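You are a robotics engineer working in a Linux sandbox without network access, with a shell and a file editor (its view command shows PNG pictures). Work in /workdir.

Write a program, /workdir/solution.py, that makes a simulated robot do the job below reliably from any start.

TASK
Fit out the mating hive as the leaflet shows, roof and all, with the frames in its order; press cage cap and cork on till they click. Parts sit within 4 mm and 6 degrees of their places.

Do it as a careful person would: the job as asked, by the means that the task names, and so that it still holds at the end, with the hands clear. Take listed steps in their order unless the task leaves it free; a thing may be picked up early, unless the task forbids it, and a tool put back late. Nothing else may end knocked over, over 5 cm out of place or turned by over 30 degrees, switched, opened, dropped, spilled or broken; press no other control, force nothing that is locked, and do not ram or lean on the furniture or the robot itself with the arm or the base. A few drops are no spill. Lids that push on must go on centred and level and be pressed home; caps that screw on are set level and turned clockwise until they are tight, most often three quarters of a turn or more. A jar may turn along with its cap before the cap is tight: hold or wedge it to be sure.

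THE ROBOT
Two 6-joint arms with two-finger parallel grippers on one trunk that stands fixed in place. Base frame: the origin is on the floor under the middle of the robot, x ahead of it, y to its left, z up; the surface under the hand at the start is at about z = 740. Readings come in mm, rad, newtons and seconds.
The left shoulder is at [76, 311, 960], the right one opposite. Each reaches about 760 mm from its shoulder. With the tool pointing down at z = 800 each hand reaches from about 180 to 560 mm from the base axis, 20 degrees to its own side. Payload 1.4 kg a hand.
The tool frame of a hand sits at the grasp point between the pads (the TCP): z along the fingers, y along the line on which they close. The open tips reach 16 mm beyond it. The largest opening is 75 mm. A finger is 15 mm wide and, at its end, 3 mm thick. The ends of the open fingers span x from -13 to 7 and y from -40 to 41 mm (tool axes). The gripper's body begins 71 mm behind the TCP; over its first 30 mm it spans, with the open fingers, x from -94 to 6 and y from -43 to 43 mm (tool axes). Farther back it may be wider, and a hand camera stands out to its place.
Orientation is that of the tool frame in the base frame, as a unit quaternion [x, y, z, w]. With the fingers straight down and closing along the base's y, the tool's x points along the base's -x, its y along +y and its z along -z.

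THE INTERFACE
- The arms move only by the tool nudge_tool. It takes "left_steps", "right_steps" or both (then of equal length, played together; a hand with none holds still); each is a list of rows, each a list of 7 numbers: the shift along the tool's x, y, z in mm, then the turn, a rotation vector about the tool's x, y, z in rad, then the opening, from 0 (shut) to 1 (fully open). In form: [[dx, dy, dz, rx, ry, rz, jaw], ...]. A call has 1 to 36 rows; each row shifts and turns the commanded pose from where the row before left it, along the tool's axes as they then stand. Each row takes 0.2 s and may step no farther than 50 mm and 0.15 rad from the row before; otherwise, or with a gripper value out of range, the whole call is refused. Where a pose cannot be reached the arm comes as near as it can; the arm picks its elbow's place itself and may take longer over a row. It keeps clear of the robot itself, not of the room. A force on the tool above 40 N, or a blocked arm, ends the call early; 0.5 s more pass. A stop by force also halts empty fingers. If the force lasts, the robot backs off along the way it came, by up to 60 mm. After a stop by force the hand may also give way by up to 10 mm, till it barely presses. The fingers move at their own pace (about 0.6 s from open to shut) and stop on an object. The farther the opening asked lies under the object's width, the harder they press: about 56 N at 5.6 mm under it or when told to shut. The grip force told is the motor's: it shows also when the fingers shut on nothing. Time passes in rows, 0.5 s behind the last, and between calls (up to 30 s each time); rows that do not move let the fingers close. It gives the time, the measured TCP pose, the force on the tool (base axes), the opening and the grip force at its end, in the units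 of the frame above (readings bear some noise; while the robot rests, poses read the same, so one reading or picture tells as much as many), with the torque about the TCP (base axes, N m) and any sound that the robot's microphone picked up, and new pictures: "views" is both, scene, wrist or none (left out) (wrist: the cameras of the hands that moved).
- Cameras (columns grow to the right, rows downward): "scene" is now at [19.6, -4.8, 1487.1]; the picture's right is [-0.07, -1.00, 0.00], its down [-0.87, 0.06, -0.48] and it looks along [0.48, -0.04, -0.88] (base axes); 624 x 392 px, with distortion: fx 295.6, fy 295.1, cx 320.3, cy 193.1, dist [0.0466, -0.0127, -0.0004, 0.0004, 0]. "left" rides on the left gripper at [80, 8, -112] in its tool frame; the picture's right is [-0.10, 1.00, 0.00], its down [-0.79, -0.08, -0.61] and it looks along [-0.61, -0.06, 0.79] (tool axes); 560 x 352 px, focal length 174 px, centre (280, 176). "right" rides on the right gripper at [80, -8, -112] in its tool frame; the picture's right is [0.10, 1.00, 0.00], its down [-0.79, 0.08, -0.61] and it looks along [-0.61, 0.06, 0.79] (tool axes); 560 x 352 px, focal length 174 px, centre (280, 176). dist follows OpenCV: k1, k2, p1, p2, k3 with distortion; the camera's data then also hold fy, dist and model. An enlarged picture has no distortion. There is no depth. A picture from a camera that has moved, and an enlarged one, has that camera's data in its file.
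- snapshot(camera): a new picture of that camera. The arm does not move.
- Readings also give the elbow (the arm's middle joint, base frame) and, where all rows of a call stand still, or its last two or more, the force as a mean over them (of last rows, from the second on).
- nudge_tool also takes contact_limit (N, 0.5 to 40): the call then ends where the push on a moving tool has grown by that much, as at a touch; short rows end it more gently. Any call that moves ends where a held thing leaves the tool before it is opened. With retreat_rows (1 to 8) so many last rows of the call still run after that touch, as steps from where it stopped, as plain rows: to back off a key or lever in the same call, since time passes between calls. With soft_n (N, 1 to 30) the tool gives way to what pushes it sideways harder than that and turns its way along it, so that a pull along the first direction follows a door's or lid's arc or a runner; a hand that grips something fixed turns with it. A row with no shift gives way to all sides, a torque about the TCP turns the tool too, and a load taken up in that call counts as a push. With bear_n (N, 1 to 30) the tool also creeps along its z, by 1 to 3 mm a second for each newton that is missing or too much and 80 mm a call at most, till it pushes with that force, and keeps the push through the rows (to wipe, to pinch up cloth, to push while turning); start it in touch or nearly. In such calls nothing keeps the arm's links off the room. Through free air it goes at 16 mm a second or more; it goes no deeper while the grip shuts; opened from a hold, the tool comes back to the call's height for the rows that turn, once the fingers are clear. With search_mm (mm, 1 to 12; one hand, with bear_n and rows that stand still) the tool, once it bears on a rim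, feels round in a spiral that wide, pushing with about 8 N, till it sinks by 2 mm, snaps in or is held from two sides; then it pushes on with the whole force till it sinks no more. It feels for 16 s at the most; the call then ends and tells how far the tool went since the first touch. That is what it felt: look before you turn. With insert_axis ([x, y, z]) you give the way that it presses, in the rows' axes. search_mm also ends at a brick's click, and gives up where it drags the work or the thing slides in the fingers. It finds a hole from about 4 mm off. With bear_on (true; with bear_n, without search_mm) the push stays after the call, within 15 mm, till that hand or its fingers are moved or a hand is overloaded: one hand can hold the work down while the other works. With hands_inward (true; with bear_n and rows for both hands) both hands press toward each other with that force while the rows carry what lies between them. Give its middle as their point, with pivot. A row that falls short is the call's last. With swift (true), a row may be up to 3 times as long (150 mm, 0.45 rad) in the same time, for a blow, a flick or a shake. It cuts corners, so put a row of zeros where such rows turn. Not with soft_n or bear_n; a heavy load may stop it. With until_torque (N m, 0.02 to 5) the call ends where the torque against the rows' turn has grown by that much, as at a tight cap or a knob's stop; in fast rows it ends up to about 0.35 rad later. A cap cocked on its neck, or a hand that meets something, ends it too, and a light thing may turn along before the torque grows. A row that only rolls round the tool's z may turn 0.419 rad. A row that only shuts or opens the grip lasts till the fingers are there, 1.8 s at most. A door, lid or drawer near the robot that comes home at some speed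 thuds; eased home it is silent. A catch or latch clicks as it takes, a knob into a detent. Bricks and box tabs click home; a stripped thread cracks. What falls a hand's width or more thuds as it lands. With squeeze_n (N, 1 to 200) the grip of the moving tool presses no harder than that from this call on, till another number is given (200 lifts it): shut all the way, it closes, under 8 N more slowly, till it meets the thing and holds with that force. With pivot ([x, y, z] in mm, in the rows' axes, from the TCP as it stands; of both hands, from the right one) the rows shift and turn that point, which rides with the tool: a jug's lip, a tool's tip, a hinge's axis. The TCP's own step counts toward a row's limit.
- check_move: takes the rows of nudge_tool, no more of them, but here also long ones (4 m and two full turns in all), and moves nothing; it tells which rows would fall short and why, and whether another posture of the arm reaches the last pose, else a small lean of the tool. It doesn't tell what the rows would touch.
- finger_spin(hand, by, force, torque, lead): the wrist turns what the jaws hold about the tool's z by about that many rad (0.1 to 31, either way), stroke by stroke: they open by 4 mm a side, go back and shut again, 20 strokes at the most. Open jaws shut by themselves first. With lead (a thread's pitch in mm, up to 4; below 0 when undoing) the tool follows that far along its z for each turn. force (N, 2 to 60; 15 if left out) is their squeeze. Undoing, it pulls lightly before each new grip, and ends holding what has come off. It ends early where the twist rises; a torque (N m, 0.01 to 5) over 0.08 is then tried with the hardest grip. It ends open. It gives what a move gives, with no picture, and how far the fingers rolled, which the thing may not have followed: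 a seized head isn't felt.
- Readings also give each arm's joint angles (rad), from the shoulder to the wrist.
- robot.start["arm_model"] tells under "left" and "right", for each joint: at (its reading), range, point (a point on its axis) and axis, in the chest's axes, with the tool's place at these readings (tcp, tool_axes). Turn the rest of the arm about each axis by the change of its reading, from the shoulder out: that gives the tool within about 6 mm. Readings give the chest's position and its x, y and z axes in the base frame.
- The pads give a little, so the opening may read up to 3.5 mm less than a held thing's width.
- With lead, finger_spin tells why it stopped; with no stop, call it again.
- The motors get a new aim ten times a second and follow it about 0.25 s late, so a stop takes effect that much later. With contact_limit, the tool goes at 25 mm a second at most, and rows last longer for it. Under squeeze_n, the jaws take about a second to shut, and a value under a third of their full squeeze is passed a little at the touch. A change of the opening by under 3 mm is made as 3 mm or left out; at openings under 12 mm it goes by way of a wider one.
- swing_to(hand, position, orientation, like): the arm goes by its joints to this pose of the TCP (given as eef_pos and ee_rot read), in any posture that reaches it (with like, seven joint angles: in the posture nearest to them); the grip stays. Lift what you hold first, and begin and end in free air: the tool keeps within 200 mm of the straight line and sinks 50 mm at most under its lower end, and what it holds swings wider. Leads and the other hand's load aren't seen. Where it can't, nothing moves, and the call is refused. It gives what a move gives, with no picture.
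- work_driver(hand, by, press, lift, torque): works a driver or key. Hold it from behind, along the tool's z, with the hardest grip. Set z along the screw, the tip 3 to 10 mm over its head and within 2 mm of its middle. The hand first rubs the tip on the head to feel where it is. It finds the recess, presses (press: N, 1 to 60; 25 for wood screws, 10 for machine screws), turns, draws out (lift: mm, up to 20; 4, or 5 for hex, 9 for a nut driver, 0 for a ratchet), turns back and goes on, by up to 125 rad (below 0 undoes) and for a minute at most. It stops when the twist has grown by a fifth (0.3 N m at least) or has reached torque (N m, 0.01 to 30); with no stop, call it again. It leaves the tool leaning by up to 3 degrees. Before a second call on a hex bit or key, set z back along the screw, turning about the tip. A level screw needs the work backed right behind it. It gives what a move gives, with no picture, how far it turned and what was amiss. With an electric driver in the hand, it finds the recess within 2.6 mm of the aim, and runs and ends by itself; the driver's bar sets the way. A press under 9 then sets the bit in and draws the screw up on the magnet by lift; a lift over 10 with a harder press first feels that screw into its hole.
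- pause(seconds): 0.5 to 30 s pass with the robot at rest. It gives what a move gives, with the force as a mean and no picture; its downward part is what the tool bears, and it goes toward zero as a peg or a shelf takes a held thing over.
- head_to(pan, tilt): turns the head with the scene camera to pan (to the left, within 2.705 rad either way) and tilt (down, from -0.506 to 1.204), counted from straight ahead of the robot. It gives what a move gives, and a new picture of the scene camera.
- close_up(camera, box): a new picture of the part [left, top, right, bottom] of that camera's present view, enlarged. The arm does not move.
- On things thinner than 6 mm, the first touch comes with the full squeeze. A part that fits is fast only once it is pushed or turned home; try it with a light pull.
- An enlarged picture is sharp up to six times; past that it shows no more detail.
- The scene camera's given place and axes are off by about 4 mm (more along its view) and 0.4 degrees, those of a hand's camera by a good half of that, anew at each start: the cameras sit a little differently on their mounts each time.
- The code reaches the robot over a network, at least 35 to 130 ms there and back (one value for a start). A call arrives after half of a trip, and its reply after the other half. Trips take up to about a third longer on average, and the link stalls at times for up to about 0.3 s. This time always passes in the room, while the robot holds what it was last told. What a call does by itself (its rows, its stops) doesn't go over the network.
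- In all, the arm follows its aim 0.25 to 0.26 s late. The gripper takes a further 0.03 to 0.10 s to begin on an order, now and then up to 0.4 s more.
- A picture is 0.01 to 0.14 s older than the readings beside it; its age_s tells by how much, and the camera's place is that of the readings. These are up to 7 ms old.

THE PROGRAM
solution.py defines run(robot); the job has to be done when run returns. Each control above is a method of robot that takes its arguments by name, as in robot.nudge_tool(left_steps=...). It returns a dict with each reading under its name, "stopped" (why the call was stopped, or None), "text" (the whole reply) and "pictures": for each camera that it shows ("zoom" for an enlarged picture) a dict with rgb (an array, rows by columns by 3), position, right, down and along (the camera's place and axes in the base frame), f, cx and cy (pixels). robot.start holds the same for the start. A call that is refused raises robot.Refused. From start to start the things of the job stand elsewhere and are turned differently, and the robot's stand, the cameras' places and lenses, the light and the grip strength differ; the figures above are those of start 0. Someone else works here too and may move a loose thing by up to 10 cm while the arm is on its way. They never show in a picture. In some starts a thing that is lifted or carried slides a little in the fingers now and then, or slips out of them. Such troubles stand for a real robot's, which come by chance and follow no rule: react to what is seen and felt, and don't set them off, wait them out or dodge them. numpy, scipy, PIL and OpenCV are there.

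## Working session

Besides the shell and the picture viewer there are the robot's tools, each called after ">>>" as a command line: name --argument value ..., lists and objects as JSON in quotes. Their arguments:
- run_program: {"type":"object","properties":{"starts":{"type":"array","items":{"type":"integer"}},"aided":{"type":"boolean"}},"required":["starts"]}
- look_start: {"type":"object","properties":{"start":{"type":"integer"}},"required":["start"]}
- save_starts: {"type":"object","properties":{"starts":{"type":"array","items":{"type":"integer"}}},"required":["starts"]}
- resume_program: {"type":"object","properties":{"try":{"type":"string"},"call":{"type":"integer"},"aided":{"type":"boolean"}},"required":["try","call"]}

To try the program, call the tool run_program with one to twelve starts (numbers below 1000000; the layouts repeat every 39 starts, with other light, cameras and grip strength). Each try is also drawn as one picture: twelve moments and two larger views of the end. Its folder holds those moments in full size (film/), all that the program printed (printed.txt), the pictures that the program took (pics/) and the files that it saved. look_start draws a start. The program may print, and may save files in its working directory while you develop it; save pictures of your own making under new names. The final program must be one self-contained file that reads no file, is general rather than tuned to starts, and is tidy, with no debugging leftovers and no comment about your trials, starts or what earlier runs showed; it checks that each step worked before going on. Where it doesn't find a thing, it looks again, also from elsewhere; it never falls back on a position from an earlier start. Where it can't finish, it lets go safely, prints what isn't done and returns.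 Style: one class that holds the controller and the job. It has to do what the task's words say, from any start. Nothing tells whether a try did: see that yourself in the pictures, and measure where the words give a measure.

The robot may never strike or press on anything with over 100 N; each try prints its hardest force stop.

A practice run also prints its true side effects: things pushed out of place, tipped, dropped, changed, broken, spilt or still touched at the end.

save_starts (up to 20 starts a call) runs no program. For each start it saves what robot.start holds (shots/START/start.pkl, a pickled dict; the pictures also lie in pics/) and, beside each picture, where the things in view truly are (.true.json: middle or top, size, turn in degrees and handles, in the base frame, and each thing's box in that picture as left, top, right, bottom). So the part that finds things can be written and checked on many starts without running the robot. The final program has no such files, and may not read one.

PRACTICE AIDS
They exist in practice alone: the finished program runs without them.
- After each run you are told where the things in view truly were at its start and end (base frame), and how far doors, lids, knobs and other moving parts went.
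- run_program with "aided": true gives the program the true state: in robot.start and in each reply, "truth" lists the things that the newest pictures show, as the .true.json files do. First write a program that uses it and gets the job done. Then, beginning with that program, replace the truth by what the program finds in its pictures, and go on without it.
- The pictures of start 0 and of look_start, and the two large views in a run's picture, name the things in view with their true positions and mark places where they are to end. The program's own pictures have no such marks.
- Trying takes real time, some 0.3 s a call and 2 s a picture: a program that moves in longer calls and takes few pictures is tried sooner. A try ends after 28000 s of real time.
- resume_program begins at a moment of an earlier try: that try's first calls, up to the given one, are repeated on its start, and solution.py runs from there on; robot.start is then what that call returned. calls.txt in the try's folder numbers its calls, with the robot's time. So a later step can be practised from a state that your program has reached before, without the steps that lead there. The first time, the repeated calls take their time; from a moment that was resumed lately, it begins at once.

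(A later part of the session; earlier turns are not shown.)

```bash
cd /workdir && wc -l src/*.py && cat src/10_geometry.py src/20_arm.py src/30_shapes.py src/35_steps.py
```

```text
    95 src/10_geometry.py
    88 src/20_arm.py
   178 src/30_shapes.py
    47 src/35_steps.py
   251 src/40_fit.py
   314 src/50_find.py
   306 src/60_plan.py
   256 src/62_slide.py
   133 src/68_control.py
   149 src/70_robot.py
   134 src/72_look.py
   114 src/73_survey.py
   120 src/75_handle.py
    38 src/77_slide.py
   149 src/78_job.py
    60 src/79_run.py
  2432 total
"""Fits out a mating hive with two arms.

Every part is known by its shape. The cameras find the shapes, a planner picks grasps and paths
that keep clear of them, and each step is checked in pictures before the next one begins.
Lengths are in mm, angles in rad, poses are 4x4 matrices (often stacked).
"""
from functools import cache, partial
from itertools import product
from types import SimpleNamespace as Record

import cv2
import numpy as np
from scipy.linalg import expm
from scipy.sparse import csr_matrix
from scipy.sparse.csgraph import dijkstra
from scipy.spatial import ConvexHull
from scipy.spatial.transform import Rotation

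X, Y, Z = np.eye(3)
DEG = np.pi / 180
TABLE = 740.0


# ---------------------------------------------------------------- poses

def pose(place=(0, 0, 0), turn=(0, 0, 0)):
    """Pose from a position and a rotation vector."""
    place, turn = np.broadcast_arrays(np.asarray(place, float), np.asarray(turn, float))
    out = np.zeros(place.shape[:-1] + (4, 4))
    out[..., :3, :3] = Rotation.from_rotvec(turn.reshape(-1, 3).copy()).as_matrix().reshape(place.shape + (3,))
    out[..., :3, 3] = place
    out[..., 3, 3] = 1
    return out


def spin(axis, angle):
    return pose(turn=np.multiply.outer(angle, axis))


def frame_of(place, y_axis, z_axis):
    """Pose from its position and two of its axes."""
    z_axis = unit(z_axis)
    x_axis = unit(np.cross(y_axis, z_axis))
    out = pose(place)
    out[:3, :3] = np.c_[x_axis, np.cross(z_axis, x_axis), z_axis]
    return out


def unit(vector):
    return vector / (np.linalg.norm(vector, axis=-1, keepdims=True) + 1e-12)


def inverse(at):
    return np.linalg.inv(at)


def carry(at, points):
    """Points given in a frame, as seen from outside it."""
    return np.asarray(points) @ np.swapaxes(at[..., :3, :3], -1, -2) + (
        at[..., None, :3, 3] if np.ndim(points) > 1 else at[..., :3, 3])


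def turn_of(at):
    return Rotation.from_matrix(at[..., :3, :3]).as_rotvec()


def heading(at):
    return np.arctan2(at[..., 1, 0], at[..., 0, 0])


def wrap(angle):
    return (angle + np.pi) % (2 * np.pi) - np.pi


def between(start, end, share):
    """Poses part of the way from one pose to another."""
    share = np.asarray(share)[..., None]
    out = start @ pose(turn=share * turn_of(inverse(start) @ end))
    out[..., :3, 3] = start[:3, 3] + share * (end[:3, 3] - start[:3, 3])
    return out


def freedoms(at, spreads):
    """Twists (base axes, as columns) for shifts along and turns about a frame's axes, each of its spread."""
    axes = at[:3, :3]
    twists = np.block([[axes, np.cross(at[:3, 3], axes.T).T], [np.zeros((3, 3)), axes]]) * spreads
    return twists[:, np.asarray(spreads) > 0]


def motion(twist):
    rate = np.zeros((4, 4))
    rate[:3, :3], rate[:3, 3] = np.cross(twist[3:], np.eye(3)).T, twist[:3]
    return expm(rate)


# ---------------------------------------------------------------- the arms

SIDE = {"left": 1, "right": -1}
OTHER = {"left": "right", "right": "left"}
UPPER_ARM, FOREARM, WRIST_LINK, ELBOW_CRANK = 264.0, 252.25, 74.0, 0.24
WRIST_TO_TCP = np.array([44, 0, 166.3])
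JOINT_LOW = np.array([-2.5, -1.536, 0.035, -1.536, -1.536, -2.059])
JOINT_HIGH = np.array([2.5, 2.059, 3.054, 1.536, 1.536, 2.059])
FULL_OPENING = 75.0


def shoulder(hand):
    return np.array([60, 300 * SIDE[hand], 960.0])


def arm_points(hand, q):
    """Shoulder, elbow and the two wrist joints for joint angles (yaw, shoulder, elbow, pitch, lean, roll)."""
    upper = np.pi / 2 - q[..., 1]
    slopes = np.stack([0 * upper, upper, upper + ELBOW_CRANK - q[..., 2], upper - q[..., 2] - q[..., 3]], -1)
    lengths = np.array([20, UPPER_ARM, FOREARM, WRIST_LINK])
    out, up = np.cumsum(lengths * np.cos(slopes), -1), np.cumsum(lengths * np.sin(slopes), -1)
    return shoulder(hand) + np.stack([out * np.cos(q[..., :1]), out * np.sin(q[..., :1]), up], -1)


def forward(hand, q):
    """Tool pose for joint angles."""
    at = (spin(Z, q[..., 0]) @ spin(Y, q[..., 1] + q[..., 2] + q[..., 3] - np.pi) @ spin(X, q[..., 4])
          @ spin(Y, np.pi) @ spin(Z, q[..., 5]))
    at[..., :3, 3] = arm_points(hand, q)[..., 3, :] + at[..., :3, :3] @ WRIST_TO_TCP
    return at


def solve(hand, at):
    """Joint angles for a tool pose, and the room (rad) they leave to the nearest limit; below 0 if out of reach."""
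    axes = at[..., :3, :3]
    wrist = at[..., :3, 3] - axes @ WRIST_TO_TCP - shoulder(hand)
    yaw = np.arctan2(wrist[..., 1], wrist[..., 0])
    cos, sin = np.cos(yaw)[..., None], np.sin(yaw)[..., None]
    ahead, aside = cos * axes[..., 0, :] + sin * axes[..., 1, :], cos * axes[..., 1, :] - sin * axes[..., 0, :]
    slope = np.arctan2(axes[..., 2, 2], ahead[..., 2])
    out = np.hypot(wrist[..., 0], wrist[..., 1]) - 20 - WRIST_LINK * np.cos(slope)
    up = wrist[..., 2] - WRIST_LINK * np.sin(slope)
    stretch = (out ** 2 + up ** 2 - UPPER_ARM ** 2 - FOREARM ** 2) / (2 * UPPER_ARM * FOREARM)
    bend = np.arccos(stretch.clip(-1, 1))
    upper = np.arctan2(up, out) + np.arctan2(FOREARM * np.sin(bend), UPPER_ARM + FOREARM * np.cos(bend))
    q = np.stack([yaw, np.pi / 2 - upper, bend + ELBOW_CRANK, wrap(upper - bend - ELBOW_CRANK - slope),
                  np.arcsin(aside[..., 2].clip(-1, 1)), np.arctan2(aside[..., 0], aside[..., 1])], -1)
    return q, np.minimum(np.minimum(q - JOINT_LOW, JOINT_HIGH - q).min(-1), 1.2 * (1 - stretch))


def joint_twists(hand, q):
    """The twist (base axes, as columns) that each joint gives the tool."""
    at, (base, elbow, pitch, wrist) = forward(hand, q), arm_points(hand, q)
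    aside = np.array([-np.sin(q[0]), np.cos(q[0]), 0])
    axes = np.array([Z, aside, aside, aside, np.cross(aside, unit(pitch - wrist)), at[:3, 2]])
    return np.c_[np.cross([shoulder(hand), base, elbow, pitch, wrist, wrist], axes), axes].T


FINGER = [(x, z, radius) for z, radius, xs in (
    (14.5, 1.5, (4.5, 0, -4.5)), (7, 2, (4, -4, -13)), (-1, 2.7, (3.5, -5, -14, -22)), (-10, 4.2, (2, -9, -20, -30)),
    (-21, 6.8, (0, -13, -26, -39)), (-33, 9.5, (-3, -20, -37, -54)), (-48, 12, (-5, -24, -44, -64, -84))) for x in xs]
HAND = np.array([(x, side * radius, z, radius) for x, z, radius in FINGER for side in (1, -1)]
                + [(x, y, -69, 14) for x in (-6, -31, -57, -82) for y in (-30, 0, 30)]
                + [(-44, 0, z, 32) for z in (-100, -135, -166)] + [(x, 0, -117, 9) for x in (0, 20, 40, 60)]
                + [(-82, 0, -92, 16), (81, 8, -116, 18)], float)
PARTING = np.outer(np.r_[[0.5, -0.5] * len(FINGER), np.zeros(len(HAND) - 2 * len(FINGER))], [0, 1, 0, 0])


def hand_balls(hand, opening):
    """Balls (x, y, z, radius; tool axes) that fill the fingers, the gripper's body and its camera."""
    return (HAND + np.multiply.outer(opening, PARTING)) * [1, SIDE[hand], 1, 1]


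def arm_balls(hand, q):
    """Balls (base frame) that fill the links from the shoulder to the wrist."""
    points = arm_points(hand, q)
    along = [(0, 0.3, 42), (0, 0.55, 42), (0, 0.8, 42), (0, 1, 48), (1, 0.2, 45), (1, 0.4, 42), (1, 0.6, 40),
             (1, 0.8, 38), (1, 1, 42), (2, 0.6, 38)]
    link, share, radius = (np.array(column) for column in zip(*along))
    middle = points[..., link, :] + share[:, None] * (points[..., link + 1, :] - points[..., link, :])
    return np.concatenate([middle, np.broadcast_to(radius[:, None], middle.shape[:-1] + (1,))], -1)


def carry_balls(at, balls):
    middle = carry(at, balls[..., :3])
    return np.concatenate([middle, np.broadcast_to(balls[..., 3:], middle.shape[:-1] + (1,))], -1)


# ---------------------------------------------------------------- shapes of the things
# A shape is a list of convex pieces. Its origin lies in the middle of its foot.

# Lightness and two hues of a face that looks up, counted from the table's; then how much each varies.
COLOURS = {
    "table": (0, 0, 0, 0.22, 0.035, 0.04), "yellow": (0.45, -0.18, 0.13, 0.33, 0.05, 0.09),
    "wood": (0.45, -0.09, -0.05, 0.22, 0.035, 0.045), "ply": (0.46, -0.14, -0.1, 0.22, 0.035, 0.04),
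    "oak": (0.22, -0.03, 0.01, 0.25, 0.04, 0.05), "dark": (-0.45, 0.01, -0.1, 0.3, 0.07, 0.08),
    "comb": (-0.5, 0, 0.15, 0.4, 0.1, 0.12), "green": (0, -0.8, -0.25, 0.4, 0.2, 0.07),
    "white": (0.7, -0.28, -0.29, 0.33, 0.04, 0.05), "red": (-0.1, 0.63, -0.01, 0.22, 0.22, 0.11),
    "cork": (0.43, -0.08, -0.04, 0.17, 0.035, 0.045), "steel": (0.33, -0.21, -0.22, 0.42, 0.09, 0.11),
    "zinc": (0.32, -0.32, -0.33, 0.25, 0.04, 0.05), "paper": (0.7, -0.26, -0.26, 0.3, 0.04, 0.05),
    "lemon": (0.5, -0.16, 0.35, 0.16, 0.05, 0.12), "orange": (0.17, 0.42, 0.29, 0.16, 0.13, 0.13),
    "brown": (-0.38, 0.03, -0.05, 0.22, 0.05, 0.06), "black": (-1.0, -0.05, -0.1, 0.55, 0.15, 0.15)}
SIDE_SHADE = np.array([-0.45, 0.07, 0.09])
PAINT = {name: number for number, name in enumerate(COLOURS)}


def piece(corners, colour):
    corners = np.array(corners, float)
    equations = ConvexHull(corners).equations
    planes = equations[np.unique(equations.round(4) + 0.0, axis=0, return_index=True)[1]]
    touches = np.abs(corners @ planes[:, :3].T + planes[:, 3]) < 0.01
    edges = [(corners[i], corners[j], *planes[touches[i] & touches[j], :3][:2])
             for i in range(len(corners)) for j in range(i) if (touches[i] & touches[j]).sum() > 1]
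    low, high = corners.min(0), corners.max(0)
    return Record(corners=corners, planes=planes, edges=np.array(edges), paint=PAINT[colour],
                  middle=(low + high) / 2, half=(high - low) / 2, round=len(corners) > 16)


def block(xs, ys, zs, colour):
    return [piece(list(product(*[(-v, v) if np.isscalar(v) else v for v in (xs, ys)], zs)), colour)]


def pair(xs, ys, zs, colour, axis):
    """A block and its mirror image across an axis."""
    first = block(xs, ys, zs, colour)
    return first + [piece(first[0].corners * (1 - 2 * axis), colour)]


def drum(rings, colour):
    angles = np.arange(20) * 18 * DEG
    return [piece([(r * np.cos(a), r * np.sin(a), z) for z, r in rings for a in angles], colour)]


def sheet(xs, ys, zs, hole_xs, hole_ys, colour):
    """A board with a square hole."""
    return (block((xs[0], hole_xs[0]), ys, zs, colour) + block((hole_xs[1], xs[1]), ys, zs, colour)
            + block(hole_xs, (ys[0], hole_ys[0]), zs, colour) + block(hole_xs, (hole_ys[1], ys[1]), zs, colour))


def comb_frame(label):
    return (block(9.5, 73, (84, 94), "wood") + block(9.5, 53, (0, 8), "wood") + block(7, 53, (8, 84), "comb")
            + pair(9.5, (53, 59), (0, 84), "wood", Y) + block(9, 34.5, (94, 94.1), label))


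def shape(pieces):
    corners = np.concatenate([p.corners for p in pieces])
    low, high = corners.min(0), corners.max(0)
    return Record(pieces=pieces, edges=np.concatenate([p.edges for p in pieces]),
                  hull=corners[ConvexHull(corners).vertices], middle=(low + high) / 2, half=(high - low) / 2,
                  middles=np.array([p.middle for p in pieces]), halves=np.array([p.half for p in pieces]),
                  round=np.array([p.round for p in pieces]))


TEETH = [(x - 5.5, x + 5.5) for x in -97.7 + 35.1 * np.arange(5)] + [(101, 104.6)]
CAGE_SLOT, CORK_HOLE, PLY = (-27.5, -38.4), (75.0, 38.6), 6.0

SHAPES = {name: shape(pieces) for name, pieces in {
    "box": (block(119, 80, (16, 28), "yellow") + block(46, 80, (0, 6), "oak")
            + pair((46, 119), 80, (0, 16), "yellow", X) + pair((104.6, 119), 80, (28, 135), "yellow", X)
            + pair(104.6, (74.5, 80), (121, 135), "yellow", Y) + block(104.6, (65.5, 80), (28, 121), "yellow")
            + block(104.6, (-80, -65.5), (39, 121), "yellow") + pair((30, 104.6), (-80, -65.5), (28, 39), "yellow", X)
            + pair((34, 48), (-89, -86.5), (19, 62.5), "oak", X) + pair((41.4, 48), (-86.5, -80), (19, 62.5), "oak", X)
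            + [tooth for xs in TEETH for tooth in pair(xs, (65.8, 74.5), (121, 129), "steel", Y)]),
    "guard": (block(40, (-4, 0), (0, 56), "steel") + block(4, (-26, -4), (38, 56), "steel")
              + [piece([(x + 4.2 * np.cos(a), y, 8 + 4.2 * np.sin(a)) for a in np.arange(0.5, 8) * np.pi / 4
                        for y in (-4.1, 0.1)], "black") for x in range(-24, 25, 12)]),
    "landing board": block(45, 39.5, (0, 9), "wood") + block(7, (-37, -23), (9, 26), "wood"),
    "foundation frame": comb_frame("lemon"),
    "brood frame": comb_frame("brown"),
    "honey frame": comb_frame("orange"),
    "feeder": (pair((19.5, 23), 58, (0, 94), "green", X) + pair(19.5, (54.5, 58), (0, 94), "green", Y)
               + pair(23, (58, 73), (84, 94), "green", Y) + block(19.5, 54.5, (0, 3), "green")),
    "float": block(17, 52, (0, 4), "oak") + drum([(4, 5.7), (84, 5.7)], "wood"),
    "crown board": (pair(119, (72.5, 80), (PLY, 30), "wood", Y) + pair((111.5, 119), 72.5, (PLY, 30), "wood", X)
                    + block(111.5, 5.5, (PLY, 28), "wood")
                    + sheet((-119, 119), (-80, 0), (0, PLY), CAGE_SLOT[0] + np.array([-6.5, 6.5]),
                            CAGE_SLOT[1] + np.array([-17.8, 17.8]), "ply")
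                    + sheet((-119, 119), (0, 80), (0, PLY), CORK_HOLE[0] + np.array([-12.5, 12.5]),
                            CORK_HOLE[1] + np.array([-12.5, 12.5]), "ply")),
    "cage": block(6, 17, (0, 56), "white") + block(9, 20, (56, 65), "white") + drum([(65, 5.7), (73, 5.7)], "white"),
    "cap": drum([(0, 9.5), (12, 9.5)], "red"),
    "cork": drum([(0, 12), (10, 12)], "cork") + drum([(10, 17.8), (24, 17.8)], "cork"),
    "roof": (block(129, 90, (0, 42), "yellow") + block(129.5, 90.5, (42, 45), "zinc")
             + block(59, 8.5, (45, 66), "wood")),
    "rack": (block(125, 74, (0, 6), "dark") + pair(125, (63, 74), (84, 94), "dark", Y)
             + pair((115, 125), (63, 74), (6, 84), "dark", X) + pair((115, 125), (-74, -63), (6, 84), "dark", X)),
    "parts block": block(50, 45, (0, 24), "dark"),
    "leaflet": block(210, 1, (0, 297), "paper"),
    "apron": block(60, (-200, -80), (0, 100), "table"),
    "hand": (block((-95, 15), 48, (-110, -50), "dark") + block((-40, 10), 30, (-50, 16), "dark")
             + block((0, 105), 28, (-140, -95), "dark") + block((-90, 0), 45, (-280, -110), "dark")),
    "heap": block(90, 90, (0, 95), "dark"),
    "robot": (block((-200, 196), 416, (872, 888), "dark") + pair((-20, 140), (220, 380), (888, 1000), "dark", Y)
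              + block((-80, 70), 70, (888, 1600), "dark")),
}.items()}
FRAMES = ("foundation frame", "honey frame", "brood frame")
SHAPES |= {kind + " top": shape([part for part in SHAPES[kind].pieces if part.middle[2] > 84]) for kind in FRAMES}

SYMMETRY = {"box": 1, "guard": 1, "landing board": 1, "crown board": 1, "leaflet": 1, "cap": 24, "cork": 24}


def likenesses(kind):
    """The turns about its own upright axis that leave a thing as it was."""
    count = SYMMETRY.get(kind, 2)
    return spin(Z, np.arange(count) * 2 * np.pi / count)


def full_turn(kind, at):
    """The least turn about the upright that leaves a thing in a pose as it was."""
    return 2 * np.pi / (len(likenesses(kind)) if abs(at[2, 2]) > 0.99 else 1)


def resting(kind, up):
    """A thing on the table with one of its own directions pointing up."""
    at = pose(turn=unit(np.cross(up, Z) + 1e-6 * X) * np.arccos(np.clip(up[2], -1, 1)))
    at[:3, 3] = -carry(at, SHAPES[kind].middle) * [1, 1, 0]
    at[2, 3] = TABLE - carry(at, SHAPES[kind].hull)[:, 2].min()
    return at


def unlike(kind, ups, angle):
    """A thing on the table in those of some attitudes that differ from each other by an angle or more."""
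    kept = []
    for up in ups:
        if all((carry(likenesses(kind), up) @ other).max() < np.cos(angle) for other in kept):
            kept.append(up)
    return [resting(kind, up) for up in kept]


@cache
def rests_of(kind):
    """The ways in which a thing lies firmly on the table; it usually stands, and is set down, in the first."""
    form, lean = SHAPES[kind], {"guard": 60, "leaflet": -26.8}.get(kind, 0) * DEG
    masses = form.halves.prod(1)
    rocking = carry(spin(Z, np.arange(8) * 45 * DEG) @ spin(X, 13 * DEG), Z)

    def height(ups):
        return ((masses @ form.middles / masses.sum() - form.hull) @ ups.T).max(0)

    ups = sorted(-ConvexHull(form.hull).equations[:, :3], key=height)
    firm = [up for up in ups if height(rocking @ resting(kind, up)[:3, :3]).min() > height(up)]
    return unlike(kind, [carry(spin(X, -lean), Z), *firm], 15 * DEG)


def leanings(kind):
    """Attitudes all round, for a thing that lies propped on others."""
    return unlike(kind, unit(np.random.default_rng(0).normal(size=(600, 3))), 22 * DEG)


def lies_firmly(thing):
    ups = carry(likenesses(thing.kind), thing.at[2, :3])
    return max((ups @ rest[2, :3]).max() for rest in rests_of(thing.kind)) > np.cos(1.5 * DEG)


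def body(kind, at, name=None):
    return Record(kind=kind, name=name or kind, shape=SHAPES[kind], at=at, base=None)


def middle_of(thing):
    return carry(thing.at, thing.shape.middle)


def corners_of(thing):
    return carry(thing.at, thing.shape.hull)


# ---------------------------------------------------------------- the leaflet's steps

def step(name, base, place, way, gates, push=4, kind=None, lean=0, lag=5.5):
    """A part and its seat on a base.

    way lists offsets from the seat, from where the part is let go outward. At a gate, given by its number
    on the way, a point of the part is about to enter something. push (N) brings the part home. A part that
    stays behind its aim by more than lag has caught on something.
    """
    return Record(name=name, kind=kind or name, base=base, seat=pose(place), gates=gates, push=push, lag=lag,
                  way=pose(np.add(place, way), lean * DEG * X))


def upward(*heights):
    return np.outer(heights, Z)


def frame_step(name, x, kind=None):
    return step(name, "box", (x, 0, 37), upward(0, 18, 103, 116), {1: 84 * Z, 2: 0 * Z}, kind=kind)


CLICKING_PUSH = 33
STEPS = [
    step("landing board", "box", (0, -80.5, 6.4), [(0, 0, 0), (0, -44, 0), (0, -56, 4), (0, -60, 24)], {1: 39.5 * Y}, 5),
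    # The fingers that pick the guard up leave it leaning in the mouth of its guides; its handle takes it home.
    step("guard", "box", (0, -81, 26), [(0, 1.7, 27), (0, 1.7, 42), (0, -10, 49), (0, -28, 57)], {1: 0 * Z}, 10,
         lean=14, lag=9),
    frame_step("foundation frame", -80.2),
    frame_step("brood frame", -45.8),
    frame_step("second brood frame", -9.3, "brood frame"),
    frame_step("honey frame", 25.1),
    frame_step("feeder", 75),
    step("float", "feeder", (0, 0, 3), upward(9, 96, 110), {1: 0 * Z}, 0),
    step("crown board", "box", (0, 0, 135), upward(0, 6, 25), {1: 0 * Z}, 0),
    step("cage", "crown board", (*CAGE_SLOT, PLY - 56), upward(8, 61, 96), {1: 0 * Z}),
    step("cork", "crown board", (*CORK_HOLE, PLY - 10), upward(0, 15, 50), {1: 0 * Z}, CLICKING_PUSH),
    step("cap", "cage", (0, 0, 65), upward(0, 13, 40), {1: 0 * Z}, CLICKING_PUSH),
    step("roof", "box", (0, 0, 127), upward(0, 44, 60), {1: 0 * Z})]


def off_seat(kind, at, seat):
    """How a part lies off its seat, in the seat's axes: the shift of its middle, and its turn."""
    turns, middle = turn_of(inverse(seat @ likenesses(kind)) @ at), SHAPES[kind].middle
    best = np.linalg.norm(turns, axis=1).argmin()
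    return carry(inverse(seat) @ at, middle) - middle, turns[best] * [1, 1, len(turns) < 3]
```

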